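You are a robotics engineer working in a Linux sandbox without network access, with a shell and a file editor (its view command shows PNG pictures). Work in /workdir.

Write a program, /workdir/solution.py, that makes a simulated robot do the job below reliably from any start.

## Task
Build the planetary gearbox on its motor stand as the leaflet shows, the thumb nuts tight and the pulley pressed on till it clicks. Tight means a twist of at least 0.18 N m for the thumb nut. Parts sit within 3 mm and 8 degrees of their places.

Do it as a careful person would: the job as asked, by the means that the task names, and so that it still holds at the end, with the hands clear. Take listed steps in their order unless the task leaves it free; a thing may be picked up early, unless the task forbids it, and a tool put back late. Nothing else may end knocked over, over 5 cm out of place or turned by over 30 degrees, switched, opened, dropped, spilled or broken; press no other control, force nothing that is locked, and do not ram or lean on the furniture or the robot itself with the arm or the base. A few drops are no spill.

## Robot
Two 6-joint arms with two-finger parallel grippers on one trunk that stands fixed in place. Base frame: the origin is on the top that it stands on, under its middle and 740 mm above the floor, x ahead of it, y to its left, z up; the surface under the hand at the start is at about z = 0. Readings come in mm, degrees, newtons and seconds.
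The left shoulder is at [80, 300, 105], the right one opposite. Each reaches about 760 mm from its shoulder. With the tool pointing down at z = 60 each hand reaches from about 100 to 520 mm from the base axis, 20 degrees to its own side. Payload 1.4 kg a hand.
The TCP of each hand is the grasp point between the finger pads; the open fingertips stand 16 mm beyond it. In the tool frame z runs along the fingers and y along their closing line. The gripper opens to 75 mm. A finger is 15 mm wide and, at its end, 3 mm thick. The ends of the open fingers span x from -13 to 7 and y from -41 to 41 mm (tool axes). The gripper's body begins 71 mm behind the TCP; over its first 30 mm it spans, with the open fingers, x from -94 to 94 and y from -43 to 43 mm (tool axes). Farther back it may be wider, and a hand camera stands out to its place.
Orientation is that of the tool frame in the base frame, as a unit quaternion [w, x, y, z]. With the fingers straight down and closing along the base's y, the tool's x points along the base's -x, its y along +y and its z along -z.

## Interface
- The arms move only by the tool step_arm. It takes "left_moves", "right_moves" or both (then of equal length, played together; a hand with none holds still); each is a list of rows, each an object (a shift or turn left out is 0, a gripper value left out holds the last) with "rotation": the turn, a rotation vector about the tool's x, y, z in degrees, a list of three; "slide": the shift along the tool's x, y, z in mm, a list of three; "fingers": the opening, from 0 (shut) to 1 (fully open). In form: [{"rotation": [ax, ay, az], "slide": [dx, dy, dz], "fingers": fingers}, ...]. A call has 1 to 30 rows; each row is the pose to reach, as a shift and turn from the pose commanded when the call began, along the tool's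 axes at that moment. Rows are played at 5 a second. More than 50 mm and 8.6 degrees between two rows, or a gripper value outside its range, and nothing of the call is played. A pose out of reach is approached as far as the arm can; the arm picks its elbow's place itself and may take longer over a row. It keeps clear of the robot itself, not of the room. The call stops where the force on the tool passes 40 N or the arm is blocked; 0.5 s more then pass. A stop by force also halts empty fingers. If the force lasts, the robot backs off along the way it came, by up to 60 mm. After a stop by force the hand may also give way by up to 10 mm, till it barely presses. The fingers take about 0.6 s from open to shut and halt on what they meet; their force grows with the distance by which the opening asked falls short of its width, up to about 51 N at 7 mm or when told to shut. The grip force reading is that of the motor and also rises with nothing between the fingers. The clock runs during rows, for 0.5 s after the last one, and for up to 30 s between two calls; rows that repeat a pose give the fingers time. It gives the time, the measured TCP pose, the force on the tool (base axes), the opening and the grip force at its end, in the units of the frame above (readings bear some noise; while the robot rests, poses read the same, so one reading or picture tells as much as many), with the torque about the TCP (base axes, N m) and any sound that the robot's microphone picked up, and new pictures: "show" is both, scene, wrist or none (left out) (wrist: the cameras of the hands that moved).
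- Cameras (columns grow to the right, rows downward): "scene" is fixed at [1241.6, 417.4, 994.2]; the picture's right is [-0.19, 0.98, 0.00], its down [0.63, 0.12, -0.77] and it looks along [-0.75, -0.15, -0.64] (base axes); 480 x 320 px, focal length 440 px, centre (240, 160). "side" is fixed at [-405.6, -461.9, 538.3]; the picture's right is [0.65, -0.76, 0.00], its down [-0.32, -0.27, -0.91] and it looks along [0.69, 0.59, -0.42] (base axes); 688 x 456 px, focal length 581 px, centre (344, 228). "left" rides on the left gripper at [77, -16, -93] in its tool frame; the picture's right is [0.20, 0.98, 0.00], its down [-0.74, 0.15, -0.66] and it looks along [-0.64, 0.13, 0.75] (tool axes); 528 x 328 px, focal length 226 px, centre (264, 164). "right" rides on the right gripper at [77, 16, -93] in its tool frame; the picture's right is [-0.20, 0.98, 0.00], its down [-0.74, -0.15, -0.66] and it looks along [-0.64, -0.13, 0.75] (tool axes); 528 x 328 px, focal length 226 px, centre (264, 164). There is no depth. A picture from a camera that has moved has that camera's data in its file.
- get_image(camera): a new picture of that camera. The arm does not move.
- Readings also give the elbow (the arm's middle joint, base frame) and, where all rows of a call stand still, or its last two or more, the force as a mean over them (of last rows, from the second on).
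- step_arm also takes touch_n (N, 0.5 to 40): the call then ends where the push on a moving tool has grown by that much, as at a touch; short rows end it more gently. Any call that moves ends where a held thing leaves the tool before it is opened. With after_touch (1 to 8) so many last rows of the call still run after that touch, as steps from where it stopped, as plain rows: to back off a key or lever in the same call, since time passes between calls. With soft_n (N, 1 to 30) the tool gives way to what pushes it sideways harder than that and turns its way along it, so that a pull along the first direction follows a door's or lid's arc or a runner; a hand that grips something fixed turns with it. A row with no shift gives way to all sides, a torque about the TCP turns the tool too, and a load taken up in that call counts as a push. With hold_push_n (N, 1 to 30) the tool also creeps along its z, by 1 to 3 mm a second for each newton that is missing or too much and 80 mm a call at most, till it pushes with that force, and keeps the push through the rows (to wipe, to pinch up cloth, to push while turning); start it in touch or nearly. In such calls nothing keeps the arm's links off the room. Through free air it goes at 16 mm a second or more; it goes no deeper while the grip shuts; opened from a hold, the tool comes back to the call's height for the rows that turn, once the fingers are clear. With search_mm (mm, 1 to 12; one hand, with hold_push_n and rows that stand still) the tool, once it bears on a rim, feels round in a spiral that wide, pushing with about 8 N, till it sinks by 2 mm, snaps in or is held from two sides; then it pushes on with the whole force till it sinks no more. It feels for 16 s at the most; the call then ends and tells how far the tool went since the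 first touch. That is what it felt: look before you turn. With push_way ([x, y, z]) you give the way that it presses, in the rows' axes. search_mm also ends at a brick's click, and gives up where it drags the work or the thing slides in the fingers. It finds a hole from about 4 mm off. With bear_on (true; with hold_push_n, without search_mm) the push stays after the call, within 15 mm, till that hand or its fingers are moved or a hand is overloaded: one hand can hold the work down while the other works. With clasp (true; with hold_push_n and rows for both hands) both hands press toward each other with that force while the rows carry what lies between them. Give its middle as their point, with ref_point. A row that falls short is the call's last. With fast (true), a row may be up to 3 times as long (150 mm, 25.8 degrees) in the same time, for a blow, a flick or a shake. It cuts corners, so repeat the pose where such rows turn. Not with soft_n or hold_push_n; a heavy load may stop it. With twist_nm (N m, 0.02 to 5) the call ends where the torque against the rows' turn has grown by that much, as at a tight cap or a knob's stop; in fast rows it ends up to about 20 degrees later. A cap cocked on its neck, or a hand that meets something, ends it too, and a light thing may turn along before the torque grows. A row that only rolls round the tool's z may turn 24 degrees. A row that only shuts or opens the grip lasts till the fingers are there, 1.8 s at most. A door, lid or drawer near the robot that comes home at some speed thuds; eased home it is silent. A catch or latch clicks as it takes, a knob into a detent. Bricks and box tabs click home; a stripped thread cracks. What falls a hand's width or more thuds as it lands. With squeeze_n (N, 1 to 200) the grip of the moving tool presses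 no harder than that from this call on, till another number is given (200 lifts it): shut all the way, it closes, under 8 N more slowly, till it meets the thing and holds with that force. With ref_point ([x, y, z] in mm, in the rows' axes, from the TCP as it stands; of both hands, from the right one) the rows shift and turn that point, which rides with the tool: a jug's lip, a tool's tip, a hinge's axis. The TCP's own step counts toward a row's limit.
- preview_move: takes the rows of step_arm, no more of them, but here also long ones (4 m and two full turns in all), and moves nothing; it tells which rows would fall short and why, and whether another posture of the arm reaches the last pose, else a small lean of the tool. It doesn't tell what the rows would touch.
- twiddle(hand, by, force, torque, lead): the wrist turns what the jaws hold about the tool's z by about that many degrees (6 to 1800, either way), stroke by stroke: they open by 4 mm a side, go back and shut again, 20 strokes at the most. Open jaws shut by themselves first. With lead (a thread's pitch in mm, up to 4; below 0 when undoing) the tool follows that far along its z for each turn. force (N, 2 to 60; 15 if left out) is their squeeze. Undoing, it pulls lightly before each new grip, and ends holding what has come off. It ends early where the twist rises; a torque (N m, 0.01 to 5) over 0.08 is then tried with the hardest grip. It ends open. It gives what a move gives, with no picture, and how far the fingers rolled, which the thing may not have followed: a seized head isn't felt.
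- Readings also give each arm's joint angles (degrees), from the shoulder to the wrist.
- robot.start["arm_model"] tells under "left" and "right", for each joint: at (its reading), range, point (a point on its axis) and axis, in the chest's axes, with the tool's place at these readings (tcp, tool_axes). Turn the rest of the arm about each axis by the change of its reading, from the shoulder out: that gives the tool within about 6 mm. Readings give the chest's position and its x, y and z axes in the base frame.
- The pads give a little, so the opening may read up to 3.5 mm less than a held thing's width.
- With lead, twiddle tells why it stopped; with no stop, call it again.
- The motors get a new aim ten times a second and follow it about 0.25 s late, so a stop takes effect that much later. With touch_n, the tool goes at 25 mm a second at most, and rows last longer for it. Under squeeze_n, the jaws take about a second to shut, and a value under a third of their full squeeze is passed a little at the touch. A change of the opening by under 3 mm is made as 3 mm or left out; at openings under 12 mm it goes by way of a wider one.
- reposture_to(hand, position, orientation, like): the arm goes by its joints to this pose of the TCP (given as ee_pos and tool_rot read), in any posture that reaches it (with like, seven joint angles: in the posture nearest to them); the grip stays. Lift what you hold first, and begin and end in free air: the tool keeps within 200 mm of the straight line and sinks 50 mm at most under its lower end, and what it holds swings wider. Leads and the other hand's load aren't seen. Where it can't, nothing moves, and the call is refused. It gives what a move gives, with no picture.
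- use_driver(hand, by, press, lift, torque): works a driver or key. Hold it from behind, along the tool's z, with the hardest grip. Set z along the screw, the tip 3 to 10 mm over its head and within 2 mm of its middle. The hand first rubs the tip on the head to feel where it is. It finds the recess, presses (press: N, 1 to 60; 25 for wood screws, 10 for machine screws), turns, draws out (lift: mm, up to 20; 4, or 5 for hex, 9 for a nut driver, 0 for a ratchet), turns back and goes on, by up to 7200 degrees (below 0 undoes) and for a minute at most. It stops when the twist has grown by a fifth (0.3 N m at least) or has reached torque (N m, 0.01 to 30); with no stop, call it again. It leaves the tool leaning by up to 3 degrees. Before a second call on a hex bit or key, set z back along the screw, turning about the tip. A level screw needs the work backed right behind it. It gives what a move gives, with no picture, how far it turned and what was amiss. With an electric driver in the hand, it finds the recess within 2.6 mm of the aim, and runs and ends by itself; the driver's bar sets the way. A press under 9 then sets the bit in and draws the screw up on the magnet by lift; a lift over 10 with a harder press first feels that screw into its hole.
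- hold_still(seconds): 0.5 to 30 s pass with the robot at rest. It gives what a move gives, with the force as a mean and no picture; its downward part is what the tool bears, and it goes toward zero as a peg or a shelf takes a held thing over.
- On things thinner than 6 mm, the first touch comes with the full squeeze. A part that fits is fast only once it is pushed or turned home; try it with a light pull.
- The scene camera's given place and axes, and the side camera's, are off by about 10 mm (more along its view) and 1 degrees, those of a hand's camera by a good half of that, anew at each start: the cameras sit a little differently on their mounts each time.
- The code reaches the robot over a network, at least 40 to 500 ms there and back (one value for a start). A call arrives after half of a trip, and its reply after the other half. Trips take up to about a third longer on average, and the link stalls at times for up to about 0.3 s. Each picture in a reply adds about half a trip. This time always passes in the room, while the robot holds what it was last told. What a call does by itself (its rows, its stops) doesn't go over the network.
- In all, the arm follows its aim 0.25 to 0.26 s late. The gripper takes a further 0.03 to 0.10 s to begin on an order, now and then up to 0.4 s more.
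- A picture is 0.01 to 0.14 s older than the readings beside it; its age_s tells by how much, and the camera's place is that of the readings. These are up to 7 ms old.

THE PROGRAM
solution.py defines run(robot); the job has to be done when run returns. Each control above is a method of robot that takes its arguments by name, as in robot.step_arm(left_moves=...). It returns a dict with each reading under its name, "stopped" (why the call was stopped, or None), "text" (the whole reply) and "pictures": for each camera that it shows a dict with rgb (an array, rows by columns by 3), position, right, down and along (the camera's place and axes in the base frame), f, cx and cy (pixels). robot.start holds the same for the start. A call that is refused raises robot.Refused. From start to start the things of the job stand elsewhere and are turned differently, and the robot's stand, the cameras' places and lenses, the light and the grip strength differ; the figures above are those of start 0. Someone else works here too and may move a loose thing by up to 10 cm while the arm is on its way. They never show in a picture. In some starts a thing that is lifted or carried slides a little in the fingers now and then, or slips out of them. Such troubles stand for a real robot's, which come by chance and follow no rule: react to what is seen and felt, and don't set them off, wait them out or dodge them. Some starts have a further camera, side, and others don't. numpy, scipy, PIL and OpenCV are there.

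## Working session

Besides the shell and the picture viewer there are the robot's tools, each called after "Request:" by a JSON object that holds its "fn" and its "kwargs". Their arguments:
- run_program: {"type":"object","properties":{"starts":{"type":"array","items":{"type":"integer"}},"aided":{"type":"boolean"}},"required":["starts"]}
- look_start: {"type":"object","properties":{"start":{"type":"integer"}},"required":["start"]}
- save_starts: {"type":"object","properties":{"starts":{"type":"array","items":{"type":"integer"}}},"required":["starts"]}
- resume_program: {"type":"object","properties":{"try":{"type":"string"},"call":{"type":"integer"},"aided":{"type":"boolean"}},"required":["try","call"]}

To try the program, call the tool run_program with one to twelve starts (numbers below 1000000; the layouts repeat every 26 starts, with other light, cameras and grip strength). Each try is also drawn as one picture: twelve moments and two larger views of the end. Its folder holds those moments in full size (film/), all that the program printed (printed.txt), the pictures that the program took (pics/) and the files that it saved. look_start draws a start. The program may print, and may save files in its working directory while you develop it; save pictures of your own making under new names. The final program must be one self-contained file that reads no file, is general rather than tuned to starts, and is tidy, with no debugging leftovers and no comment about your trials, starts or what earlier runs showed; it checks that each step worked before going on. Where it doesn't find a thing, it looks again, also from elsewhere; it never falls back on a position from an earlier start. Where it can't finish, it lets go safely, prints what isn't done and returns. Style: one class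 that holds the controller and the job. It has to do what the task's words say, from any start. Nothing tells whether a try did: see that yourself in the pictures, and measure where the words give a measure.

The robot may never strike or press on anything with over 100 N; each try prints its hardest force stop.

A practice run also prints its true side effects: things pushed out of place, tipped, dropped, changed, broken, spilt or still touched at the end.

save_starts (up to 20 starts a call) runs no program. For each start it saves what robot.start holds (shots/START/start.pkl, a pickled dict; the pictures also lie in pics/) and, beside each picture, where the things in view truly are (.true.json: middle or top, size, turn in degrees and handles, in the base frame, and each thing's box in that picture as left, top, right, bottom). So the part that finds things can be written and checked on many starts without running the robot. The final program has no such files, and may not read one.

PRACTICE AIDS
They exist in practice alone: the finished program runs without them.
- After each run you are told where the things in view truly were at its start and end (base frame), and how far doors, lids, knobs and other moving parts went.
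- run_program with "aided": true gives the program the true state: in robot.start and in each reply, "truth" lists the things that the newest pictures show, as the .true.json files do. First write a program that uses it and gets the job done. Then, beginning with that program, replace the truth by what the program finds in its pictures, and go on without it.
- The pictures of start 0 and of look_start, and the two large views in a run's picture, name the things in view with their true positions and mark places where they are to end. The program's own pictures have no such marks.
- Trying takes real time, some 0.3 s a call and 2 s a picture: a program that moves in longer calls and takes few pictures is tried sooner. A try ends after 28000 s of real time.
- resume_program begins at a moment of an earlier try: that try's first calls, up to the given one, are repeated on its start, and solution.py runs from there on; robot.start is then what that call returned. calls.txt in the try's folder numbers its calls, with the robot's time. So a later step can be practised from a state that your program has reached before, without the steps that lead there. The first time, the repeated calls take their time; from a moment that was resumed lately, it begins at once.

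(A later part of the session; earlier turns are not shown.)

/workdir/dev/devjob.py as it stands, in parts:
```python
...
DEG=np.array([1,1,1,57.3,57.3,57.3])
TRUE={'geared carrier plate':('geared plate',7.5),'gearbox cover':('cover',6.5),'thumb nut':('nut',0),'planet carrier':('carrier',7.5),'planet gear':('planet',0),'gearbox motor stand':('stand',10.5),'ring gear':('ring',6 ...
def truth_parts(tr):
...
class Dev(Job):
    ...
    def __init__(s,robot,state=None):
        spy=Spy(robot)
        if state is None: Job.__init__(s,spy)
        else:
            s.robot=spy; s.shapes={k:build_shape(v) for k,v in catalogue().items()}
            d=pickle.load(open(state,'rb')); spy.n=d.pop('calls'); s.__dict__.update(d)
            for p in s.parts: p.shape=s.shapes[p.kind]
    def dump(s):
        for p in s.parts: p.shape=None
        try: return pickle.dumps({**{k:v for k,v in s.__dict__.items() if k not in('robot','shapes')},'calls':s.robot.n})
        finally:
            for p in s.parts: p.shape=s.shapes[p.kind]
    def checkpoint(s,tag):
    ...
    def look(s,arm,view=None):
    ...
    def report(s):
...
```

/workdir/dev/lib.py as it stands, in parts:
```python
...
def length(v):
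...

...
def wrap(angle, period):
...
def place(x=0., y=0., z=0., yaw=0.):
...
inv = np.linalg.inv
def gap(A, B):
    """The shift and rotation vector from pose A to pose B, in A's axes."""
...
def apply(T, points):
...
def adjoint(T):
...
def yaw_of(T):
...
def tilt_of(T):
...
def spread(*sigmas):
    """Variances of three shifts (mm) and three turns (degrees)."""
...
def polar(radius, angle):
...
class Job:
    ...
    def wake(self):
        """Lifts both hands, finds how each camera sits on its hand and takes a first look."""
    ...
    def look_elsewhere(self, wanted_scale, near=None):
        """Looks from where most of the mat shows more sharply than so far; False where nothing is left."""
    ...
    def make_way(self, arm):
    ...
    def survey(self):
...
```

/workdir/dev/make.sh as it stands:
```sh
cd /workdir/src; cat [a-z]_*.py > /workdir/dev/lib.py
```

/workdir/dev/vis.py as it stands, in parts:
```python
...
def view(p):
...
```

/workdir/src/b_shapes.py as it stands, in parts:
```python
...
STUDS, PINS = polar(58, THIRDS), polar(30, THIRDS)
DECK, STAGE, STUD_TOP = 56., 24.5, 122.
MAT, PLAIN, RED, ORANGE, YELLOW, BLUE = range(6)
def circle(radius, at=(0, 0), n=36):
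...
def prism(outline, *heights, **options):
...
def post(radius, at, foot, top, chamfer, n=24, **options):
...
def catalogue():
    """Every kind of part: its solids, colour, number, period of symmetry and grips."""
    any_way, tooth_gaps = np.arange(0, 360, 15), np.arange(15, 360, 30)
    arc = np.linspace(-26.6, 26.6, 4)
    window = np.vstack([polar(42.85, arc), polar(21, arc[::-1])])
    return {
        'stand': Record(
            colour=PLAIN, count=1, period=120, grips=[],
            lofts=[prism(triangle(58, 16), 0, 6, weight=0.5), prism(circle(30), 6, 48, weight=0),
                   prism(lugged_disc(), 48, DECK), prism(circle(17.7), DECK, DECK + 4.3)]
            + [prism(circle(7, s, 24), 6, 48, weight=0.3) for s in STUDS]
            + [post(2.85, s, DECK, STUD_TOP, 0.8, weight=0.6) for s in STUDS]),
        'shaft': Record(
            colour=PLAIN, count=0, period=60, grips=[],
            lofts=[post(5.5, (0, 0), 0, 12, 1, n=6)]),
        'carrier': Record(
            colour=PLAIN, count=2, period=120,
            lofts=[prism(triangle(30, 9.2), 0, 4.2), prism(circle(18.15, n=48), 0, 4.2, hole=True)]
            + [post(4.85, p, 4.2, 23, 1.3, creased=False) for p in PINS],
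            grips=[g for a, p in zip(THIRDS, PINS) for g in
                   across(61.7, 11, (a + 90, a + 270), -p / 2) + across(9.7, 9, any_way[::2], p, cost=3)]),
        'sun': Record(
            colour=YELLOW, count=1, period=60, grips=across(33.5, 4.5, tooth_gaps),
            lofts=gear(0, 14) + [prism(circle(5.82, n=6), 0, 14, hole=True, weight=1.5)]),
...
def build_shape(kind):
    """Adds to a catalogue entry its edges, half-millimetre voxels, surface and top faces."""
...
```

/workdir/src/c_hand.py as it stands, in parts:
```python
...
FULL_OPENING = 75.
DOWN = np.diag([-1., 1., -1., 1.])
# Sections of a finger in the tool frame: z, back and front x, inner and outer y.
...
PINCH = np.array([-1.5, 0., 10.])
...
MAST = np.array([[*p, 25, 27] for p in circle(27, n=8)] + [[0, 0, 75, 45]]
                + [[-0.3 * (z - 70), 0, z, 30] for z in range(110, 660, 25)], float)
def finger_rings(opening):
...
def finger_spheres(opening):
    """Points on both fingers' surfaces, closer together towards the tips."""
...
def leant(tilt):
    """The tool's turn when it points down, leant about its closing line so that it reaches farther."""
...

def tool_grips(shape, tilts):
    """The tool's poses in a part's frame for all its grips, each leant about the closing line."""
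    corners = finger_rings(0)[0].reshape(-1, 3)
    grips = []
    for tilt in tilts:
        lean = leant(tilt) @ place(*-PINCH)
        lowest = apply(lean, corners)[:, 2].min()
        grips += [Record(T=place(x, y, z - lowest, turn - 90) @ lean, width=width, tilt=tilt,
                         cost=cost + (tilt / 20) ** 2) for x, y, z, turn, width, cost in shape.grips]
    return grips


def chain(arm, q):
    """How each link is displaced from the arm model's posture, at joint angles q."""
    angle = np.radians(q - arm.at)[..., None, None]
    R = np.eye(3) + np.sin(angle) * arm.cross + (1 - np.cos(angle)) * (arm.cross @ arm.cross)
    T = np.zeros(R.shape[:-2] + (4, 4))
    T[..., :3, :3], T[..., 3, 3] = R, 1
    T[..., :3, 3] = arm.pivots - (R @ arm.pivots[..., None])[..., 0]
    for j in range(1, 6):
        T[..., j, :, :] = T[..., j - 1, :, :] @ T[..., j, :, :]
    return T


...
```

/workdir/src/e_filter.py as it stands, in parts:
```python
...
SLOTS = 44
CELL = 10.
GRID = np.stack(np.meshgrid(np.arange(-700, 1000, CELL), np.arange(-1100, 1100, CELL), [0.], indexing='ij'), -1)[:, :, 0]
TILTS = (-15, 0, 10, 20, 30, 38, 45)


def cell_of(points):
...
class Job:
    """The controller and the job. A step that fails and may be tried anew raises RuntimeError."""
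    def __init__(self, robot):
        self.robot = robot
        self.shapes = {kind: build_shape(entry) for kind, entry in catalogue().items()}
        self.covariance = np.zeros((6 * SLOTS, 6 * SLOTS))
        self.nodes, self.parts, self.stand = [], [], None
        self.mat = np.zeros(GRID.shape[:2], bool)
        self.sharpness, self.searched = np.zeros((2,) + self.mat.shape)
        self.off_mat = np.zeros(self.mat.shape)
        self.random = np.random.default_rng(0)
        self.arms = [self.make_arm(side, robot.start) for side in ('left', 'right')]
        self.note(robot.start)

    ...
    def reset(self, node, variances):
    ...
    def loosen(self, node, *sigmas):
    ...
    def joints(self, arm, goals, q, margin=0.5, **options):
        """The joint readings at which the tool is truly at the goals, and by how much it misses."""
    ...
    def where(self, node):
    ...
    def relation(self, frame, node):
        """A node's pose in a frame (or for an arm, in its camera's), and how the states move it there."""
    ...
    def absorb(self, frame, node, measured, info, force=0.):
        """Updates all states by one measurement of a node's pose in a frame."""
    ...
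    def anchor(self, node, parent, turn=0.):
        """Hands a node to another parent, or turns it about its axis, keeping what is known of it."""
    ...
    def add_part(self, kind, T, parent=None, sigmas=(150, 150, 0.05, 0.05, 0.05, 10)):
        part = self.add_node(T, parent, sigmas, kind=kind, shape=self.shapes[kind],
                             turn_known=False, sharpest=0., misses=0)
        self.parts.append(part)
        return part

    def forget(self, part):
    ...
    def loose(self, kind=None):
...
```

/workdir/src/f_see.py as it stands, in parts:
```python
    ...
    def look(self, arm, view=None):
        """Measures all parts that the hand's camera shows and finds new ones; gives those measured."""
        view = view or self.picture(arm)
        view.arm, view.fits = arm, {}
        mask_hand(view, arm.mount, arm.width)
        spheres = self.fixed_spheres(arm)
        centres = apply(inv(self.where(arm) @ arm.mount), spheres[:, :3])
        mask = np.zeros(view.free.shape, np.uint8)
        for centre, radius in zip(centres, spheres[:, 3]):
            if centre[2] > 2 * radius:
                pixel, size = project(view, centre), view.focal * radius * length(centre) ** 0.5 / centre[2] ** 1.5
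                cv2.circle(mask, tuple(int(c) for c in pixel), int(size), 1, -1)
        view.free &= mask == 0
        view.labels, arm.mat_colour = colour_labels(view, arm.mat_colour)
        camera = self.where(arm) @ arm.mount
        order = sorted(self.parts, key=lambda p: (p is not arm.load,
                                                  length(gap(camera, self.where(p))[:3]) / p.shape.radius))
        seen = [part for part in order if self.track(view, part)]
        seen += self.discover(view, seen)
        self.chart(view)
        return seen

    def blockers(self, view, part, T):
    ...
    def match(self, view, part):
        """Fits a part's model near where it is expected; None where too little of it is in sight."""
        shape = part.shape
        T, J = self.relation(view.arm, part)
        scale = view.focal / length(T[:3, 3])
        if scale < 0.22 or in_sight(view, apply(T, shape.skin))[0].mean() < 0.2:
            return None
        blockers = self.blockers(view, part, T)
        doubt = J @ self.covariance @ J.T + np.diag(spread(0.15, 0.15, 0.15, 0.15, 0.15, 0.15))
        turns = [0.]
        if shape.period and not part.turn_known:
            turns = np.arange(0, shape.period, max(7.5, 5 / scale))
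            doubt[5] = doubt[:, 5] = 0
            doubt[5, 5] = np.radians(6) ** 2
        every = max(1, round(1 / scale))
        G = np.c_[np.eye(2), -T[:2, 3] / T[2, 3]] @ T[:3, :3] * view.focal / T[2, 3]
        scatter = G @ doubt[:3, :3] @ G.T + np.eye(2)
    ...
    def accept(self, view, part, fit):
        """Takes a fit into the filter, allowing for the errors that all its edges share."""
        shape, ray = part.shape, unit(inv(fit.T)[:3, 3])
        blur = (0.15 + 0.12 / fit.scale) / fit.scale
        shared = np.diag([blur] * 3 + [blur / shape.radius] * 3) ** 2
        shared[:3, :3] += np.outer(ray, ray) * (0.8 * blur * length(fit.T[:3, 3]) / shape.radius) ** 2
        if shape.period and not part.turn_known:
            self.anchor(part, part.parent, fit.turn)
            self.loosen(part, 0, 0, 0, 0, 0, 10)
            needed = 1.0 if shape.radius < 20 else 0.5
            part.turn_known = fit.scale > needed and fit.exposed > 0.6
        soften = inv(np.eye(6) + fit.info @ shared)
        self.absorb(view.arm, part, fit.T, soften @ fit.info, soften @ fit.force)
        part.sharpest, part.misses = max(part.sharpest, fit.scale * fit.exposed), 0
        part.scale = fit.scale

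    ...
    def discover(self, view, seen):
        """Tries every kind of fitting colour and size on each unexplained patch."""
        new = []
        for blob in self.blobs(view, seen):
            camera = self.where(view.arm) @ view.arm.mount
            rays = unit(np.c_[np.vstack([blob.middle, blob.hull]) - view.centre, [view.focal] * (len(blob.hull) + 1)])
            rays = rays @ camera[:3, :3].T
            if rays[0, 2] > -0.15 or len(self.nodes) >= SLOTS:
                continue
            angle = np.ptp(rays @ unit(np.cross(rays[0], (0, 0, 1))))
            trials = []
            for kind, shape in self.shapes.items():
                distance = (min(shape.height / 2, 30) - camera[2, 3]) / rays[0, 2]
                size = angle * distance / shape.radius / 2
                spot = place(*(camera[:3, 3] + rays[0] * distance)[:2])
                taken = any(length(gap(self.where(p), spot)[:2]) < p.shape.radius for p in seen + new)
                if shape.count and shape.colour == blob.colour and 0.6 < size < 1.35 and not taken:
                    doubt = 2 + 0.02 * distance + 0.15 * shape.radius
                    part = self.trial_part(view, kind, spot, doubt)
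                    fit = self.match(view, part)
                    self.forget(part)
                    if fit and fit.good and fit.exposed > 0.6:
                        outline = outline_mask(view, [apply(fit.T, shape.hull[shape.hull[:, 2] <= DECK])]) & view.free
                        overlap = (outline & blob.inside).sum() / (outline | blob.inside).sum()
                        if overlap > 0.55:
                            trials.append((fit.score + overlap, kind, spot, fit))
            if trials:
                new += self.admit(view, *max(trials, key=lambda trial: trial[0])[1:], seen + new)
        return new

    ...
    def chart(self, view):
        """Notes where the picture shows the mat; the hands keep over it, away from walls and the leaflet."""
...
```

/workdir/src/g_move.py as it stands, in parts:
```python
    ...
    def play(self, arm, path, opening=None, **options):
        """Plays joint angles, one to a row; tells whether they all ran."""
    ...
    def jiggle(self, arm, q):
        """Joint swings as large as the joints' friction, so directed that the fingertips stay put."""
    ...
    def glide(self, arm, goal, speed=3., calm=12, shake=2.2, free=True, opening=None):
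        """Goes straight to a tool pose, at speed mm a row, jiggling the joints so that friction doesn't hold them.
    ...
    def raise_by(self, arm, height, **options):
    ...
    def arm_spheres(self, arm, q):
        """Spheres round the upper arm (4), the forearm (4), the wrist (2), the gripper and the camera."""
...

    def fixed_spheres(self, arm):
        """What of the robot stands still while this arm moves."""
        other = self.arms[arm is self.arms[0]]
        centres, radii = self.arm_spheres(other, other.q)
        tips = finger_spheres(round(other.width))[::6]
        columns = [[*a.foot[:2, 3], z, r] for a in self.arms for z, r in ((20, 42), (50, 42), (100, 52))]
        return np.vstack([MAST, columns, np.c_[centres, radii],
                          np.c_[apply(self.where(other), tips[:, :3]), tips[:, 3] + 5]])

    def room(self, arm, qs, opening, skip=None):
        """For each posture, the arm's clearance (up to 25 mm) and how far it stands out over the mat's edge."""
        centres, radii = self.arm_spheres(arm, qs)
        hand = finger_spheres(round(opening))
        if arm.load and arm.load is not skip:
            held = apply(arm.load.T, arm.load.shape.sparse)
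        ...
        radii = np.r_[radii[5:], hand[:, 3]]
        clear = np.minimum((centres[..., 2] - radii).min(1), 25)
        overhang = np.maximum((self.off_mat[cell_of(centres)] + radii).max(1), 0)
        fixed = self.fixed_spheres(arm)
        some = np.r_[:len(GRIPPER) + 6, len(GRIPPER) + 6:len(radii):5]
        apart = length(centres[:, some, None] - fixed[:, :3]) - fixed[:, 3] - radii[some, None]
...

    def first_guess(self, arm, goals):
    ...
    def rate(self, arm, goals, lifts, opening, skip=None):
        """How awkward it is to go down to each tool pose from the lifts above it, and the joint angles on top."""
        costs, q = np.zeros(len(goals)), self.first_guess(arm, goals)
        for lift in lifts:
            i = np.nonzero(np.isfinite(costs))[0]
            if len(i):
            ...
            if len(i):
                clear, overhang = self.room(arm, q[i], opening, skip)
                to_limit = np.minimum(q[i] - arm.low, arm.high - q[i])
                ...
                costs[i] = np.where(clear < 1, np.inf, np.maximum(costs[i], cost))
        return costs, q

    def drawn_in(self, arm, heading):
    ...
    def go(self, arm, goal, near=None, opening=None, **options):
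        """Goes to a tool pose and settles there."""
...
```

View /workdir/view/shaft.png

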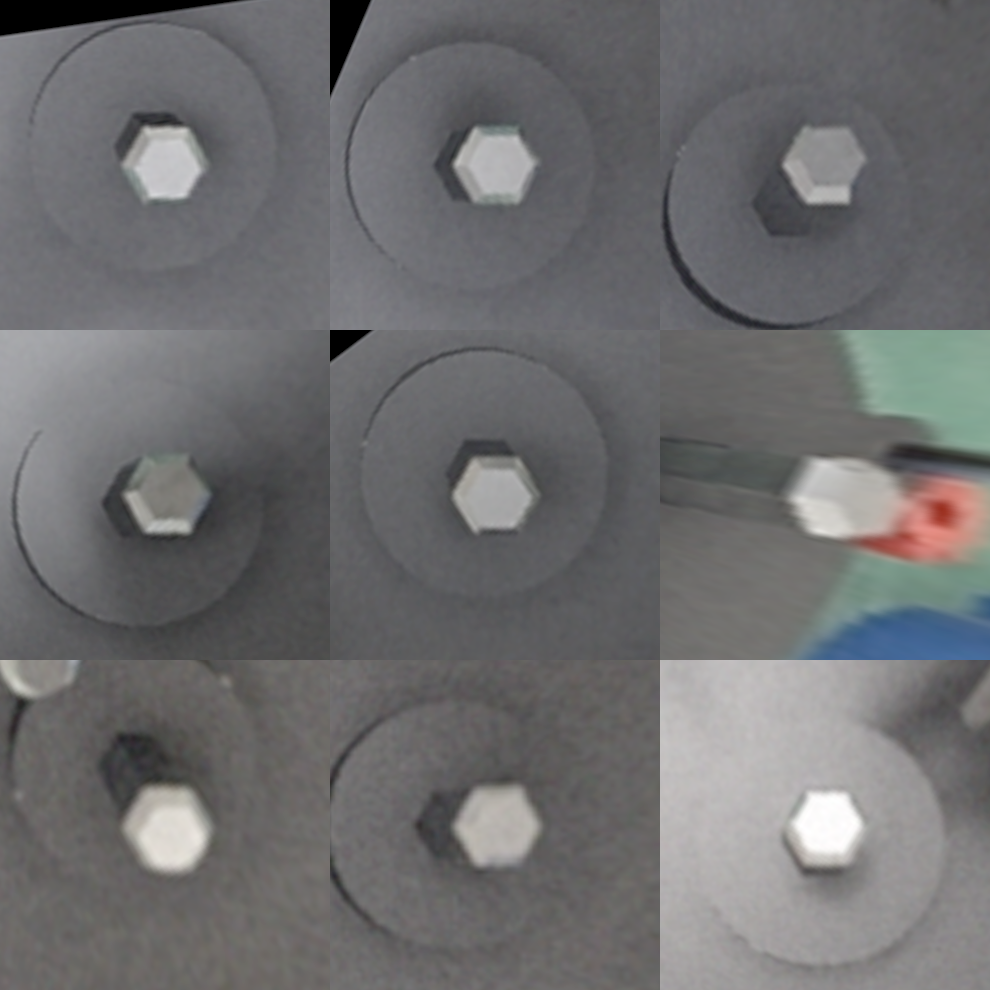

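```bash
cd /workdir; python3 - <<'E'
def edit(p,*pairs):
    p='/workdir/src/'+p; s=open(p).read()
    for a,b in pairs:
        assert s.count(a)==1,(p,a,s.count(a))
        s=s.replace(a,b)
    open(p,'w').write(s)
open('/workdir/dev/ed.py','w').write('''def edit(p,*pairs):
    p='/workdir/src/'+p; s=open(p).read()
    for a,b in pairs:
        assert s.count(a)==1,(p,a,s.count(a))
        s=s.replace(a,b)
    open(p,'w').write(s)
    import os; os.system('sh /workdir/dev/make.sh')
''')
edit('b_shapes.py',
("""        'shaft': Record(
            colour=PLAIN, count=0, period=60, grips=[],
            lofts=[post(5.5, (0, 0), 0, 12, 1, n=6)]),
""",""),
("prism(circle(17.7), DECK, DECK + 4.3)]","prism(circle(17.7), DECK, DECK + 4.3),\n                   post(5.55, (0, 0), DECK + 4.3, 73.2, 1.1, n=6)]"))
s=open('src/c_hand.py').read()
a=s.index('def tool_grips'); b=s.index('def chain')
s=s[:a]+'''def holds_of(shape):
    """The tool's poses in a part's frame, grouped by width; poses alike by the part's symmetry share a number."""
    corners, holds = finger_rings(0)[0].reshape(-1, 3), []
    for width in sorted({grip[4] for grip in shape.grips}):
        opening, rows, keys = min(width + 14, FULL_OPENING), [], {}
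        fingers = finger_spheres(round(opening))
        for (x, y, z, turn, _, cost), tilt in itertools.product([g for g in shape.grips if g[4] == width], TILTS):
            lean = leant(tilt) @ place(*-PINCH)
            T = place(x, y, z - apply(lean, corners)[:, 2].min(), turn - 90) @ lean
            back = turn - turn % shape.period if shape.period else turn
            key = (*np.round(place(yaw=-back)[:2, :2] @ (x, y) + 0.001), z, turn - back, tilt)
            if (shape.tree.query(apply(T, fingers[:, :3]))[0] - fingers[:, 3]).min() > 0.8:
                rows.append((T, tilt, cost, shape.height - z, keys.setdefault(key, len(keys))))
        T, tilt, cost, depth, alike = map(np.array, zip(*rows))
        holds.append(Record(T=T, tilt=tilt, cost=cost, depth=depth.max(), alike=alike, width=width, opening=opening))
    return holds


'''+s[b:]
s=s.replace("DOWN = np.diag","TILTS = (-15, 0, 10, 20, 30, 38, 45)\nDOWN = np.diag")
open('src/c_hand.py','w').write(s)
edit('e_filter.py',("TILTS = (-15, 0, 10, 20, 30, 38, 45)\n",""),
("        self.covariance = np.zeros((6 * SLOTS, 6 * SLOTS))\n","        self.holds = {kind: holds_of(shape) for kind, shape in self.shapes.items()}\n        self.covariance = np.zeros((6 * SLOTS, 6 * SLOTS))\n"),
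("turn_known=False, sharpest=0., misses=0)","turn_known=False, sharpest=0., misses=0, slack=ON_MAT)"),
("CELL = 10.\n","CELL = 10.\n# How a part may have shifted unnoticed since it was last seen.\nON_MAT, IN_SEAT = np.diag(spread(2, 2, 0, 0, 0, 3)), np.diag(spread(0.2, 0.2, 0.2, 0.2, 0.2, 2))\n"))
edit('f_see.py',
("doubt = J @ self.covariance @ J.T + np.diag(spread(0.15, 0.15, 0.15, 0.15, 0.15, 0.15))","doubt = J @ self.covariance @ J.T + part.slack + np.diag(spread(0.15, 0.15, 0.15, 0.15, 0.15, 0.15))"),
("""        self.absorb(view.arm, part, fit.T, soften @ fit.info, soften @ fit.force)
""","""        info, force = soften @ fit.info, soften @ fit.force
        T, J = self.relation(view.arm, part)
        pull = force + info @ gap(T, fit.T)

        def evidence(share):
            doubt = J @ self.covariance @ J.T + share * part.slack
            widened = np.eye(6) + info @ doubt
            return pull @ doubt @ inv(widened) @ pull - np.log(np.linalg.det(widened)) - 6 * (share > 0)

        fit.shifted = max((0, 0.03, 0.2, 1, 5), key=evidence)
        self.covariance[part.span, part.span] += fit.shifted * part.slack
        self.absorb(view.arm, part, fit.T, info, force)
"""),
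("""        self.chart(view)
        return seen
""","""        for pair in itertools.combinations(self.loose(), 2):
            first, second = sorted(pair, key=lambda part: (part is self.stand, part.sharpest))
            if first in self.parts and length(gap(first.T, second.T)[:2]) < min(first.shape.radius, second.shape.radius):
                self.forget(first)
        self.chart(view)
        return [part for part in seen if part in self.parts]
"""),
("if shape.count and shape.colour == blob.colour","if shape.colour == blob.colour"))
edit('g_move.py',
('''    def fixed_spheres(self, arm):
        """What of the robot stands still while this arm moves."""
        other = self.arms[arm is self.arms[0]]
        centres, radii = self.arm_spheres(other, other.q)
        tips = finger_spheres(round(other.width))[::6]
        columns = [[*a.foot[:2, 3], z, r] for a in self.arms for z, r in ((20, 42), (50, 42), (100, 52))]
''','''    def fixed_spheres(self, arm, alone=False):
        """What of the robot stands still while this arm moves; alone leaves out what can make way."""
        columns = [[*a.foot[:2, 3], z, r] for a in self.arms for z, r in ((20, 42), (50, 42), (100, 52))]
        if alone:
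            return np.vstack([MAST, columns])
        other = self.arms[arm is self.arms[0]]
        centres, radii = self.arm_spheres(other, other.q)
        tips = finger_spheres(round(other.width))[::6]
'''),
("def room(self, arm, qs, opening, skip=None):","def room(self, arm, qs, opening, skip=None, alone=False):"),
("clear = np.minimum((centres[..., 2] - radii).min(1), 25)","clear = np.minimum(((centres[..., 2] - radii) * np.where(radii < 5, 2, 1)).min(1), 25)"),
("fixed = self.fixed_spheres(arm)\n        some","fixed = self.fixed_spheres(arm, alone)\n        some"),
("clear, overhang = self.room(arm, q[i], opening, skip)","clear, overhang = self.room(arm, q[i], opening, skip, alone=True)"),
("costs, q = np.zeros(len(goals)), self.first_guess(arm, goals)","costs, q = np.zeros(len(goals)), self.first_guess(arm, goals)\n        stretch = length(goals[:, :2, 3] - arm.foot[:2, 3]) / 450\n        costs[stretch > 1.7] = np.inf"),
("        return costs, q\n","        return costs + stretch ** 4, q\n"))
E
cat > src/i_hand.py <<'E'

    # -- taking a part

    def onward_costs(self, arm, seat, hold):
        """For each pose of a hold, how awkward it is to seat the part held so or alike."""
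        if (arm.side, hold.width) not in seat.costs:
            goals = self.where(seat.parent) @ seat.T @ hold.T
            costs = self.rate(arm, goals, (0, seat.entry + HOVER), hold.width + 8, arm.load)[0]
            least = np.full(len(costs), np.inf)
            np.minimum.at(least, hold.alike, costs)
            seat.costs[arm.side, hold.width] = least[hold.alike] + (hold.tilt / 12) ** 2 + hold.cost
        return seat.costs[arm.side, hold.width]

    def plan_grip(self, part, seat, arms, at=None):
        """The best arm and grip for a part; direct tells whether it can be seated without being set down."""
        plans = []
        for arm, hold in itertools.product(arms, self.holds[part.kind]):
            goals = (self.where(part) if at is None else at) @ hold.T
            costs, qs = self.rate(arm, goals, (0, hold.depth + 20), hold.opening, part)
            onward = self.onward_costs(arm, seat, hold)
            costs += np.minimum(onward, seat.detour) + hold.cost + (hold.tilt / 30) ** 2
            costs += np.abs(qs - arm.q).max(1) / 100
            i = costs.argmin()
            plans.append(Record(cost=costs[i], arm=arm, part=part, hold=hold, T=hold.T[i], q=qs[i],
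                                direct=onward[i] <= seat.detour))
        return min(plans, key=lambda plan: plan.cost)

    def find(self, kind):
        """The loose parts of a kind, looking round for them where none is known."""
        for scale in 0.6, 0.6, 0.8:
            while not self.loose(kind) and self.look_elsewhere(scale):
                pass
            if self.loose(kind):
                return self.loose(kind)
            self.searched[:], self.spent = 0, set()
        raise RuntimeError('no %s was found' % kind)

    def approach(self, plan, seat):
        """Brings the open hand just over the part, looking on the way; gives the plan as it then stands."""
        arm, part = plan.arm, plan.part
        self.make_way(arm)
        for _ in range(4):
            before = self.where(part)
            self.go(arm, place(z=plan.hold.depth + 20) @ before @ plan.T, plan.q, plan.hold.opening, calm=2, speed=5)
            if part not in self.look(arm):
                raise RuntimeError('the %s is not where it was seen' % part.kind)
            moved = gap(before, self.where(part))
            if length(moved[:3]) < 8 and length(moved[3:]) < 0.1:
                break
            plan = self.plan_grip(part, seat, [arm])
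            if not np.isfinite(plan.cost):
                raise RuntimeError('the %s cannot be gripped' % part.kind)
        for _ in range(3):
            self.go(arm, place(z=plan.hold.depth + 4) @ self.where(part) @ plan.T, plan.q, plan.hold.opening, calm=8)
            if part not in self.look(arm):
                raise RuntimeError('the %s is not where it was seen' % part.kind)
            miss = gap(place(z=plan.hold.depth + 4) @ self.where(part) @ plan.T, self.where(arm))
            if length(miss[:3]) < 2.5 and length(miss[3:]) < 0.04:
                return plan
        raise RuntimeError('the hand does not settle over the %s' % part.kind)

    def grasp(self, plan):
        """Goes down round the part, shuts the fingers, measures how the part lies in them and lifts it."""
        arm, part = plan.arm, plan.part
        goal = self.where(part) @ plan.T
        self.glide(arm, goal, calm=10, free=False)
        if self.where(arm)[2, 3] - goal[2, 3] > 2.5:
            raise RuntimeError('the fingers did not get down round the %s' % part.kind)
        self.fingers(arm, 0)
        if not -4.5 < arm.width - plan.hold.width < 2:
            raise RuntimeError('the fingers did not take the %s as planned' % part.kind)
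        self.loosen(part, 1, 1, 0.1, 0.3, 0.3, 3)
        self.look(arm)
        self.anchor(part, arm)
        arm.load, arm.grip_width = part, arm.width
        slides = adjoint(inv(part.T) @ place(*PINCH))
        part.slack = slides @ np.diag(spread(2, 0.3, 2, 1, 4, 1)) @ slides.T
        self.raise_by(arm, plan.hold.depth + 18, speed=5, calm=1)

    def watch(self, arm):
        """Measures the held part and what lies beyond it."""
        part = arm.load
        if arm.width < arm.grip_width - 5:
            raise RuntimeError('the %s slipped out of the fingers' % part.kind)
        seen = self.look(arm)
        if part not in seen:
            raise RuntimeError('the %s is not seen in the fingers' % part.kind)
        return seen

    def let_go(self, arm, parent, rise):
        """Eases off, opens the fingers and draws them up clear of the part."""
        part = arm.load
        self.play(arm, np.array([arm.q] * 2))
        self.anchor(part, parent)
        arm.load, part.slack = None, IN_SEAT if parent else ON_MAT
        self.fingers(arm, arm.width + 10)
        self.raise_by(arm, rise, speed=4, calm=1)

    def free_spots(self, part):
        """Places on the mat with room round them for the part and the fingers."""
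        cells = GRID[::3, ::3].reshape(-1, 3)
        room = -self.off_mat[cell_of(cells)] - part.shape.radius
        for other in self.loose():
            room = np.minimum(room, length(cells - other.T[:3, 3]) - other.shape.radius - part.shape.radius)
        for spot, radius in [(arm.foot[:3, 3], 130) for arm in self.arms] + [(np.zeros(3), 80)]:
            room = np.minimum(room, length(cells - spot) - radius - part.shape.radius)
        usable = (room > 12) & self.mat[cell_of(cells)] & (self.sharpness[cell_of(cells)] > 0.4)
        return cells[usable], room[usable]

    def set_aside(self, arm, seat):
        """Puts the held part down where it can be taken anew with a better grip, or by the other arm."""
        part = arm.load
        builder = min(self.arms, key=lambda a: min(self.onward_costs(a, seat, h).min() for h in self.holds[part.kind]))
        spots, room = self.free_spots(part)
        costs = sum(((length(spots - a.foot[:3, 3]) - 280) / 100) ** 2 for a in (arm, builder, builder))
        costs += (np.maximum(45 - room, 0) / 10) ** 2
        options = []
        for i in costs.argsort()[:60]:
            places = place(*spots[i], np.arange(0, 360, 15))
            rates, qs = self.rate(arm, places @ inv(part.T), (0, 30), arm.width + 10, part)
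            if np.isfinite(rates.min()):
                at = places[rates.argmin()]
                again = self.plan_grip(part, seat, [builder], at)
                options.append((rates.min() + again.cost + 5 * (not again.direct), at, qs[rates.argmin()]))
            if len(options) > 5:
                break
        if not options:
            raise RuntimeError('there is no room to put the %s down' % part.kind)
        _, at, q = min(options, key=lambda option: option[0])
        self.go(arm, place(z=30) @ at @ inv(part.T), q, calm=6)
        self.watch(arm)
        self.glide(arm, place(z=-2) @ at @ inv(part.T), calm=8, free=False)
        self.let_go(arm, None, 30)
        self.lay_flat(part)
        self.look(arm)

    def lay_flat(self, part):
        part.T = place(*part.T[:2, 3], yaw=yaw_of(part.T))
        self.reset(part, spread(8, 8, 0.05, 0.05, 0.05, 4))

    def fetch(self, seat):
        """Takes a part for the seat into a hand that can seat it; gives that arm."""
        while True:
            plan = min((self.plan_grip(part, seat, self.arms) for part in self.find(seat.kind)), key=lambda p: p.cost)
            if not np.isfinite(plan.cost):
                raise RuntimeError('the %s is out of reach' % seat.kind)
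            plan = self.approach(plan, seat)
            self.grasp(plan)
            if plan.direct:
                return plan.arm
            self.set_aside(plan.arm, seat)
            seat.detour *= 2
            if seat.detour > 200:
                raise RuntimeError('no grip lets the %s be seated' % seat.kind)

    # -- seating a part

    def misfit(self, part, seat):
        """How far a part is from its seat, in the seat's axes."""
        return gap(self.where(seat.parent) @ seat.T, self.where(part))

    def over(self, arm, seat, lift):
        """The tool pose that holds the part so high over its seat."""
        return self.where(seat.parent) @ seat.T @ place(z=lift) @ inv(arm.load.T)

    def bring(self, arm, seat):
        """Carries the held part over its seat, turned in the handiest of the ways that fit."""
        part = arm.load
        turned = seat.T @ place(yaw=np.arange(0, 360, part.shape.period or 15))
        costs, qs = self.rate(arm, self.where(seat.parent) @ turned @ inv(part.T), (0, seat.entry + HOVER),
                              arm.width + 8, part)
        best = (costs + np.abs(qs - arm.q).max(1) / 200).argmin()
        if not np.isfinite(costs[best]):
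            raise RuntimeError('the %s cannot be seated as it is held' % part.kind)
        seat.T = turned[best]
        self.go(arm, self.over(arm, seat, seat.entry + HOVER), qs[best], calm=3)
        self.watch(arm)

    def line_up(self, arm, seat):
        for attempt in range(5):
            self.glide(arm, self.over(arm, seat, seat.entry + 3), calm=14)
            self.watch(arm)
            miss = self.misfit(arm.load, seat)
            self.trace('line up', miss)
            if length(miss[:2]) < 0.35 + 0.1 * attempt and length(miss[3:]) < 0.015 + 0.005 * attempt:
                return

    def wriggle(self, arm, seat, lift, radius, twist):
        """Presses lightly towards a height while the part circles and turns to and fro; gives its height then."""
        phase = np.linspace(0, 1, 30)
        size = np.minimum(phase * 1.4, 5 * (1 - phase))
        x, y = polar(radius * size, 360 * 3.3 * phase + self.random.uniform(0, 360)).T
        turns = twist * np.minimum(1, 3 * size) * np.sin(2 * np.pi * 2 * phase)
        goals = self.where(seat.parent) @ seat.T @ place(x, y, lift, turns) @ inv(arm.load.T)
        path = self.joints(arm, goals, arm.q)[0]
        swing = 1.8 * np.minimum(1, 5 * (1 - phase)) * (-1) ** np.arange(30)
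        self.play(arm, path + swing[:, None] * self.jiggle(arm, arm.q))
        return self.misfit(arm.load, seat)[2]

    def sink(self, arm, seat):
        """Lowers the lined-up part in short stages, working it past what it catches on; gives its last height."""
        height = self.misfit(arm.load, seat)[2]
        while True:
            lift = max(min(height - 8, seat.entry - 5), -3)
            self.glide(arm, self.over(arm, seat, lift), speed=1.5, calm=6, free=False)
            height = self.misfit(arm.load, seat)[2]
            self.trace('sink %.1f' % lift, self.misfit(arm.load, seat))
            for radius, twist in (1.2, 3), (2.2, 6):
                if height > max(lift + 2.5, 1.2):
                    height = self.wriggle(arm, seat, lift, radius, twist * min(1, 20 / arm.load.shape.radius))
                    self.trace('wriggle', self.misfit(arm.load, seat))
            if height > max(lift + 2.5, 1.2) or lift == -3:
                return height

    def insert(self, arm, seat):
        part = arm.load
        self.bring(arm, seat)
        for _ in range(3):
            self.line_up(arm, seat)
            self.sink(arm, seat)
            self.watch(arm)
            self.trace('seen', self.misfit(part, seat))
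            if self.misfit(part, seat)[2] < 1.5:
                break
        else:
            raise RuntimeError('the %s does not go into its seat' % part.kind)
        self.let_go(arm, seat.parent, part.shape.height + 8)
        self.loosen(part, 0.3, 0.3, 0.7, 0.7, 0.7, 2)
        self.look(arm)
        self.trace('free', self.misfit(part, seat))
        T = seat.T.copy()
        self.absorb(seat.parent, part, T, np.diag(1 / spread(0.2, 0.2, 1, 0.2, 0.2, 90)))
        return part

    def install(self, kind, parent, T, entry):
        seat = Record(kind=kind, parent=parent, T=T, entry=entry, costs={}, detour=10.)
        return self.insert(self.fetch(seat), seat)

    def stage(self, base, floor, sun=False):
        carrier = self.install('carrier', base, place(z=floor, yaw=60 if sun else 0), 4.3 if sun else 19)
        if sun:
            self.install('sun', self.stand, place(z=DECK + 4.3), 13)
        for pin in PINS:
            self.install('planet', carrier, place(*pin, 4.3, 15 + wrap(yaw_of(self.stand.T) - yaw_of(self.where(carrier)), 30)), 18.7)
        return carrier
E
sed -i 's/^CELL = 10.$/CELL = 10.\nHOVER = 14./' src/e_filter.py
python3 - <<'E'
p='/workdir/dev/devjob.py'; s=open(p).read()
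s=s.replace("            d=pickle.load","            s.holds={k:holds_of(v) for k,v in s.shapes.items()}\n            d=pickle.load").replace("not in('robot','shapes')","not in('robot','shapes','holds')")
s+='''
    def trace(s,tag,v=None):
        print('    #%d'%s.robot.n,tag,'' if v is None else v*DEG)
    def grasp(s,plan):
        print('  grasp',plan.part.kind,plan.arm.side,'at',plan.part.T[:2,3].round(),'cost %.1f'%plan.cost,'tilt %.0f'%tilt_of(plan.T@DOWN),'direct',plan.direct,'q',plan.arm.q.round())
        Job.grasp(s,plan); print('    width %.1f'%plan.arm.grip_width,'inhand',gap(inv(plan.T),plan.part.T)*DEG)
    def true_stack(s):
        tr=truth_parts(s.robot.truth or []); st=[T for n,T,_ in tr if n=='stand']
        if st:
            out=[]
            for n,T,tilt in tr:
                D=inv(st[0])@T
                if n!='stand' and length(D[:2,3])<70: out.append('%s(%.1f %.1f %.1f y%.0f t%.0f)'%(n[:4],*D[:3,3],wrap(yaw_of(D),s.shapes[n].period or 1),tilt))
            print('  TRUE stand',st[0][:2,3],yaw_of(st[0]).round(1),' '.join(out))
    def install(s,kind,*a,**k):
        p=Job.install(s,kind,*a,**k); s.true_stack(); s.done=getattr(s,'done',0)+1; s.checkpoint('%02d'%s.done); return p
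'''
open(p,'w').write(s)
E
sh dev/make.sh
python3 - <<'E'
import sys; sys.path.insert(0,'/workdir/dev')
from devjob import *
for k,v in catalogue().items():
    for h in holds_of(build_shape(v)): print(k,h.width,len(h.T),h.alike.max()+1,h.depth,np.unique(h.tilt,return_counts=True)[1])
E
cat > solution.py <<'E'
import sys; sys.path.insert(0,'/workdir/dev')
from devjob import *
def run(robot):
    j=Dev(robot)
    j.wake(); j.survey(); j.report(); j.checkpoint('survey')
    try:
        c=j.stage(j.stand,DECK,True)
        j.install('ring',j.stand,place(z=DECK),STUD_TOP-DECK)
    except Exception: traceback.print_exc(file=sys.stdout); j.checkpoint('fail')
E
```

```text
carrier 9.7 252 84 14.0 [36 36 36 36 36 36 36]
carrier 61.7 42 14 12.0 [6 6 6 6 6 6 6]
sun 33.5 84 14 9.500000000000004 [12 12 12 12 12 12 12]
planet 33.5 84 7 9.500000000000004 [12 12 12 12 12 12 12]
ring 11 336 112 10.000000000000007 [48 48 48 48 48 48 48]
geared plate 33.5 84 28 11.000000000000004 [12 12 12 12 12 12 12]
output plate 14 168 56 17.700000000000003 [24 24 24 24 24 24 24]
cover 42 168 56 6.5 [24 24 24 24 24 24 24]
nut 25.5 168 7 9.8 [24 24 24 24 24 24 24]
bearing 32 168 7 6.0 [24 24 24 24 24 24 24]
pulley 40 168 7 15.0 [24 24 24 24 24 24 24]
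```

Request:
{"fn": "run_program", "kwargs": {"starts": [1,0], "aided": true}}

```text
start 1: the program ran to its end; ended at 194 s after 85 calls; force stops 0; side effects: gb carrier0 is still touched; picture: runs/014_start1/film.png
truly, at the start (base frame, mm): gearbox motor stand middle [331.0, 153.0, 61.0], turned 114.0 degrees; planet carrier middle [253.0, 536.0, 12.0], turned 26.0 degrees; sun gear middle [206.0, 160.0, 7.0], turned 91.0 degrees; planet gear middle [135.0, -35.0, 7.0], turned -115.0 degrees; planet gear middle [149.0, -220.0, 7.0], turned -5.0 degrees; planet gear middle [449.0, -128.0, 7.0], turned 22.0 degrees; ring gear middle [473.0, 332.0, 12.0], turned -104.0 degrees; geared carrier plate middle [418.0, 656.0, 12.0], turned -168.0 degrees; planet carrier middle [386.0, 472.0, 12.0], turned 170.0 degrees; planet gear middle [325.0, 299.0, 7.0], turned -119.0 degrees; planet gear middle [121.0, 42.0, 7.0], turned -85.0 degrees; planet gear middle [494.0, -19.0, 7.0], turned -109.0 degrees; ring gear middle [257.0, 397.0, 12.0], turned -179.0 degrees; output plate middle [244.0, 664.0, 18.0], turned 148.0 degrees; gearbox cover middle [385.0, -25.0, 7.0], turned -87.0 degrees; ball bearing middle [49.0, -90.0, 5.0], turned -70.0 degrees
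truly, at the end (base frame, mm): gearbox motor stand middle [331.0, 153.0, 61.0], turned 114.0 degrees; planet carrier middle [336.0, 164.0, 73.0], turned -6.0 degrees; sun gear middle [206.0, 160.0, 7.0], turned 91.0 degrees; planet gear middle [135.0, -35.0, 7.0], turned -115.0 degrees; planet gear middle [149.0, -220.0, 7.0], turned -5.0 degrees; planet gear middle [449.0, -128.0, 7.0], turned 22.0 degrees; ring gear middle [473.0, 332.0, 12.0], turned -104.0 degrees; geared carrier plate middle [418.0, 656.0, 12.0], turned -168.0 degrees; planet carrier middle [386.0, 472.0, 12.0], turned 170.0 degrees; planet gear middle [325.0, 299.0, 7.0], turned -119.0 degrees; planet gear middle [121.0, 42.0, 7.0], turned -85.0 degrees; planet gear middle [494.0, -19.0, 7.0], turned -109.0 degrees; ring gear middle [257.0, 397.0, 12.0], turned -179.0 degrees; output plate middle [244.0, 664.0, 18.0], turned 148.0 degrees; gearbox cover middle [385.0, -25.0, 7.0], turned -87.0 degrees; ball bearing middle [49.0, -90.0, 5.0], turned -70.0 degrees
 pull(350,-221) ring(252,397)[2 -1] ring(471,324)[1 -0] stan(326,162)[1 -0] sun(205,161)[2 -]
== survey call 31 t=51 real 32 cpu 8
  grasp carrier left at [250. 534.] cost 1.6 tilt 0 direct True q [-38.  12. 111.  59.  93. -76.]
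    width 60.5 inhand [-0.19  0.18  0.65 -0.15 -0.02  0.67]
    #45 line up [0.68 1.78 6.93 0.11 0.08 0.2 ]
    #47 line up [ 0.31  1.67  6.44  0.14  0.16 -0.08]
    #49 line up [ 0.07  2.27  6.86  0.25  0.08 -0.  ]
    #51 line up [ 2.37  1.36  6.84  0.06 -0.18  0.11]
    #53 line up [ 1.33  1.28  6.46  0.04  0.06 -0.22]
    #54 sink -1.5 [ 1.05 -0.01  5.22 -0.08 -0.8  -0.09]
    #55 wriggle [ 0.55  0.52  5.22 -0.29 -0.7  -0.58]
    #56 wriggle [-0.29  0.65  5.14 -0.03 -0.44 -0.57]
    #57 seen [ 0.6   1.65  5.33  0.06 -0.51 -0.76]
    #59 line up [0.41 0.91 6.99 0.08 0.05 0.16]
    #61 line up [ 0.99  1.12  7.23  0.07  0.06 -0.01]
    #63 line up [ 1.69  1.78  7.54  0.03 -0.29  0.09]
    #65 line up [ 1.14  1.09  7.37  0.01 -0.24 -0.24]
    #67 line up [1.22 1.44 6.91 0.24 0.01 0.01]
    #68 sink -1.1 [ 1.   -0.08  5.36 -0.13 -0.8  -0.12]
    #69 wriggle [ 0.76  0.29  5.27 -0.12 -0.55 -0.69]
    #70 wriggle [-0.1  -0.13  5.16 -0.48 -0.49 -0.86]
    #71 seen [ 0.64  1.4   5.18 -0.17 -0.49 -1.01]
    #73 line up [1.59 1.61 7.14 0.05 0.   0.13]
    #75 line up [ 1.18  1.23  7.86 -0.09 -0.24  0.24]
    #77 line up [ 1.46  1.47  7.8   0.03 -0.3  -0.12]
    #79 line up [0.16 1.94 6.89 0.18 0.11 0.04]
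    #81 line up [-0.16  0.81  6.78  0.07  0.2  -0.2 ]
    #82 sink -1.2 [ 1.02 -0.54  5.38 -0.19 -0.9  -0.1 ]
    #83 wriggle [ 0.59  0.46  5.09 -0.28 -0.6  -0.51]
    #84 wriggle [ 0.53  1.02  5.29  0.12 -0.81 -0.67]
    #85 seen [ 1.31  2.31  5.51  0.24 -0.81 -0.82]
Traceback (most recent call last):
  File "solution.py", line 7, in run
    c=j.stage(j.stand,DECK,True)
  File "/workdir/dev/lib.py", line 1522, in stage
    carrier = self.install('carrier', base, place(z=floor, yaw=60 if sun else 0), 4.3 if sun else 19)
  File "/workdir/dev/devjob.py", line 84, in install
    p=Job.install(s,kind,*a,**k); s.true_stack(); s.done=getattr(s,'done',0)+1; s.checkpoint('%02d'%s.done); return p
  File "/workdir/dev/lib.py", line 1519, in install
    return self.insert(self.fetch(seat), seat)
           ~~~~~~~~~~~^^^^^^^^^^^^^^^^^^^^^^^^
  File "/workdir/dev/lib.py", line 1508, in insert
    raise RuntimeError('the %s does not go into its seat' % part.kind)
RuntimeError: the carrier does not go into its seat
== fail call 85 t=194 real 150 cpu 19

start 0: the program ran to its end; ended at 188 s after 95 calls; force stops 0; side effects: none; picture: runs/014_start0/film.png
truly, at the start (base frame, mm): gearbox motor stand middle [256.0, 202.0, 61.0], turned 69.0 degrees; planet carrier middle [101.0, 621.0, 12.0], turned 119.0 degrees; sun gear middle [295.0, -263.0, 7.0], turned 133.0 degrees; planet gear middle [190.0, -99.0, 7.0], turned -130.0 degrees; planet gear middle [288.0, 81.0, 7.0], turned -3.0 degrees; planet gear middle [339.0, -35.0, 7.0], turned -12.0 degrees; ring gear middle [330.0, 415.0, 12.0], turned -86.0 degrees; geared carrier plate middle [30.0, 448.0, 12.0], turned 177.0 degrees; planet carrier middle [327.0, 621.0, 12.0], turned -120.0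 degrees; planet gear middle [312.0, -169.0, 7.0], turned 52.0 degrees; planet gear middle [190.0, 72.0, 7.0], turned -56.0 degrees; planet gear middle [428.0, -135.0, 7.0], turned 46.0 degrees; ring gear middle [192.0, 378.0, 12.0], turned -88.0 degrees; output plate middle [176.0, 501.0, 18.0], turned -160.0 degrees; gearbox cover middle [430.0, 125.0, 7.0], turned -17.0 degrees; ball bearing middle [422.0, 7.0, 5.0], turned -82.0 degrees
truly, at the end (base frame, mm): gearbox motor stand middle [256.0, 202.0, 61.0], turned 69.0 degrees; planet carrier middle [262.0, 219.0, 68.0], turned 69.0 degrees; sun gear middle [148.0, 14.0, 7.0], turned 75.0 degrees; planet gear middle [190.0, -99.0, 7.0], turned -130.0 degrees; planet gear middle [288.0, 81.0, 7.0], turned -3.0 degrees; planet gear middle [339.0, -35.0, 7.0], turned -12.0 degrees; ring gear middle [330.0, 415.0, 12.0], turned -86.0 degrees; geared carrier plate middle [30.0, 448.0, 12.0], turned 177.0 degrees; planet carrier middle [327.0, 621.0, 12.0], turned -120.0 degrees; planet gear middle [312.0, -169.0, 7.0], turned 52.0 degrees; planet gear middle [190.0, 72.0, 7.0], turned -56.0 degrees; planet gear middle [428.0, -135.0, 7.0], turned 46.0 degrees; ring gear middle [192.0, 378.0, 12.0], turned -88.0 degrees; output plate middle [176.0, 501.0, 18.0], turned -160.0 degrees; gearbox cover middle [430.0, 125.0, 7.0], turned -17.0 degrees; ball bearing middle [422.0, 7.0, 5.0], turned -82.0 degrees
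ove(427,118)[10 -0] gear(29,445)[8 -0] nut(102,-79) nut(211,-1) nut(241,-208) outp(176,501)[7 -0] plan(180,-103)[10 -] plan(181,68)[9 -] plan(278,76)[10 -] plan(302,-173)[10 -] plan(329,-39)[10 -] plan(418,-139)[11 -] pull(69,62) ring(185,368)[8 -1] ring(323,404)[8 0] stan(252,208)[8 -1] sun(285,-268)[10 -]
== survey call 47 t=93 real 55 cpu 11
  grasp carrier left at [ 99. 611.] cost 0.8 tilt 0 direct True q [-79.  22.  95.  61.  91. -25.]
    width 60.9 inhand [-0.7   0.98 -0.46  0.18  0.32  0.05]
    #63 line up [ 1.32  0.27  6.19 -0.11 -0.44  0.1 ]
    #65 line up [ 0.33  0.89  6.31  0.32 -0.01 -0.12]
    #67 line up [ 0.41  0.21  7.1   0.34 -0.17  0.2 ]
    #68 sink -0.9 [-0.74 -0.87  5.31 -0.8   0.06 -0.21]
    #69 wriggle [-0.09  0.41  1.14 -0.23 -0.08 -0.89]
    #70 sink -3.0 [-0.65  0.13  0.89 -0.21  0.17 -0.09]
    #71 seen [-0.51  0.32  0.85 -0.19 -0.02  0.06]
    #75 free [-0.56  0.41  0.93 -0.42 -0.32  0.12]
  TRUE stand [259.76 211.8 ] -111.0 carr(-0.0 -0.5 56.0 y-60 t0)
== 01 call 75 t=152 real 98 cpu 16
  grasp sun right at [ 287. -268.] cost 10.1 tilt 0 direct False q [ 12.   4. 122.  52.  88. -19.]
    width 33.0 inhand [ 0.29  1.58 -0.22  0.37 -0.01 -0.18]
Traceback (most recent call last):
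  File "solution.py", line 7, in run
    c=j.stage(j.stand,DECK,True)
  File "/workdir/dev/lib.py", line 1524, in stage
    self.install('sun', self.stand, place(z=DECK + 4.3), 13)
    ~~~~~~~~~~~~^^^^^^^^^^^^^^^^^^^^^^^^^^^^^^^^^^^^^^^^^^^^
  File "/workdir/dev/devjob.py", line 84, in install
    p=Job.install(s,kind,*a,**k); s.true_stack(); s.done=getattr(s,'done',0)+1; s.checkpoint('%02d'%s.done); return p
  File "/workdir/dev/lib.py", line 1519, in install
    return self.insert(self.fetch(seat), seat)
                       ~~~~~~~~~~^^^^^^
  File "/workdir/dev/lib.py", line 1429, in fetch
    plan = self.approach(plan, seat)
  File "/workdir/dev/lib.py", line 1326, in approach
    self.go(arm, place(z=plan.hold.depth + 20) @ before @ plan.T, plan.q, plan.hold.opening, calm=2, speed=5)
    ~~~~~~~^^^^^^^^^^^^^^^^^^^^^^^^^^^^^^^^^^^^^^^^^^^^^^^^^^^^^^^^^^^^^^^^^^^^^^^^^^^^^^^^^^^^^^^^^^^^^^^^^^
  File "/workdir/dev/lib.py", line 1188, in go
    self.glide(arm, goal, opening=opening, **options)
    ~~~~~~~~~~^^^^^^^^^^^^^^^^^^^^^^^^^^^^^^^^^^^^^^^
  File "/workdir/dev/lib.py", line 1031, in glide
    raise RuntimeError('a short straight move is out of reach')
RuntimeError: a short straight move is out of reach
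== fail call 95 t=188 real 123 cpu 19
```

```bash
cd /workdir; ls runs/014_start1/look | tail -30 | tr '\n' ' '; sed -n 40,50p runs/014_start1/calls.txt | cut -c1-300; python3 dev/sheet.py view/a.png 1 1 0 runs/014_start1/look/020.jpg runs/014_start0/look/031.jpg
```

```text
009.jpg 010.jpg 011.jpg 012.jpg 013.jpg 014.jpg 015.jpg 016.jpg 017.jpg 018.jpg 019.jpg 020.jpg 021.jpg 022.jpg 023.jpg 024.jpg 025.jpg 026.jpg 027.jpg 028.jpg 029.jpg 030.jpg 031.jpg 032.jpg 033.jpg 034.jpg 035.jpg 036.jpg 037.jpg 038.jpg 40 72.1 s step_arm
41 77.7 s step_arm
42 79.2 s step_arm
43 79.3 s get_image
44 84.0 s step_arm
45 84.1 s get_image
46 88.2 s step_arm
47 88.3 s get_image
48 92.5 s step_arm
49 92.6 s get_image
50 96.8 s step_arm
```

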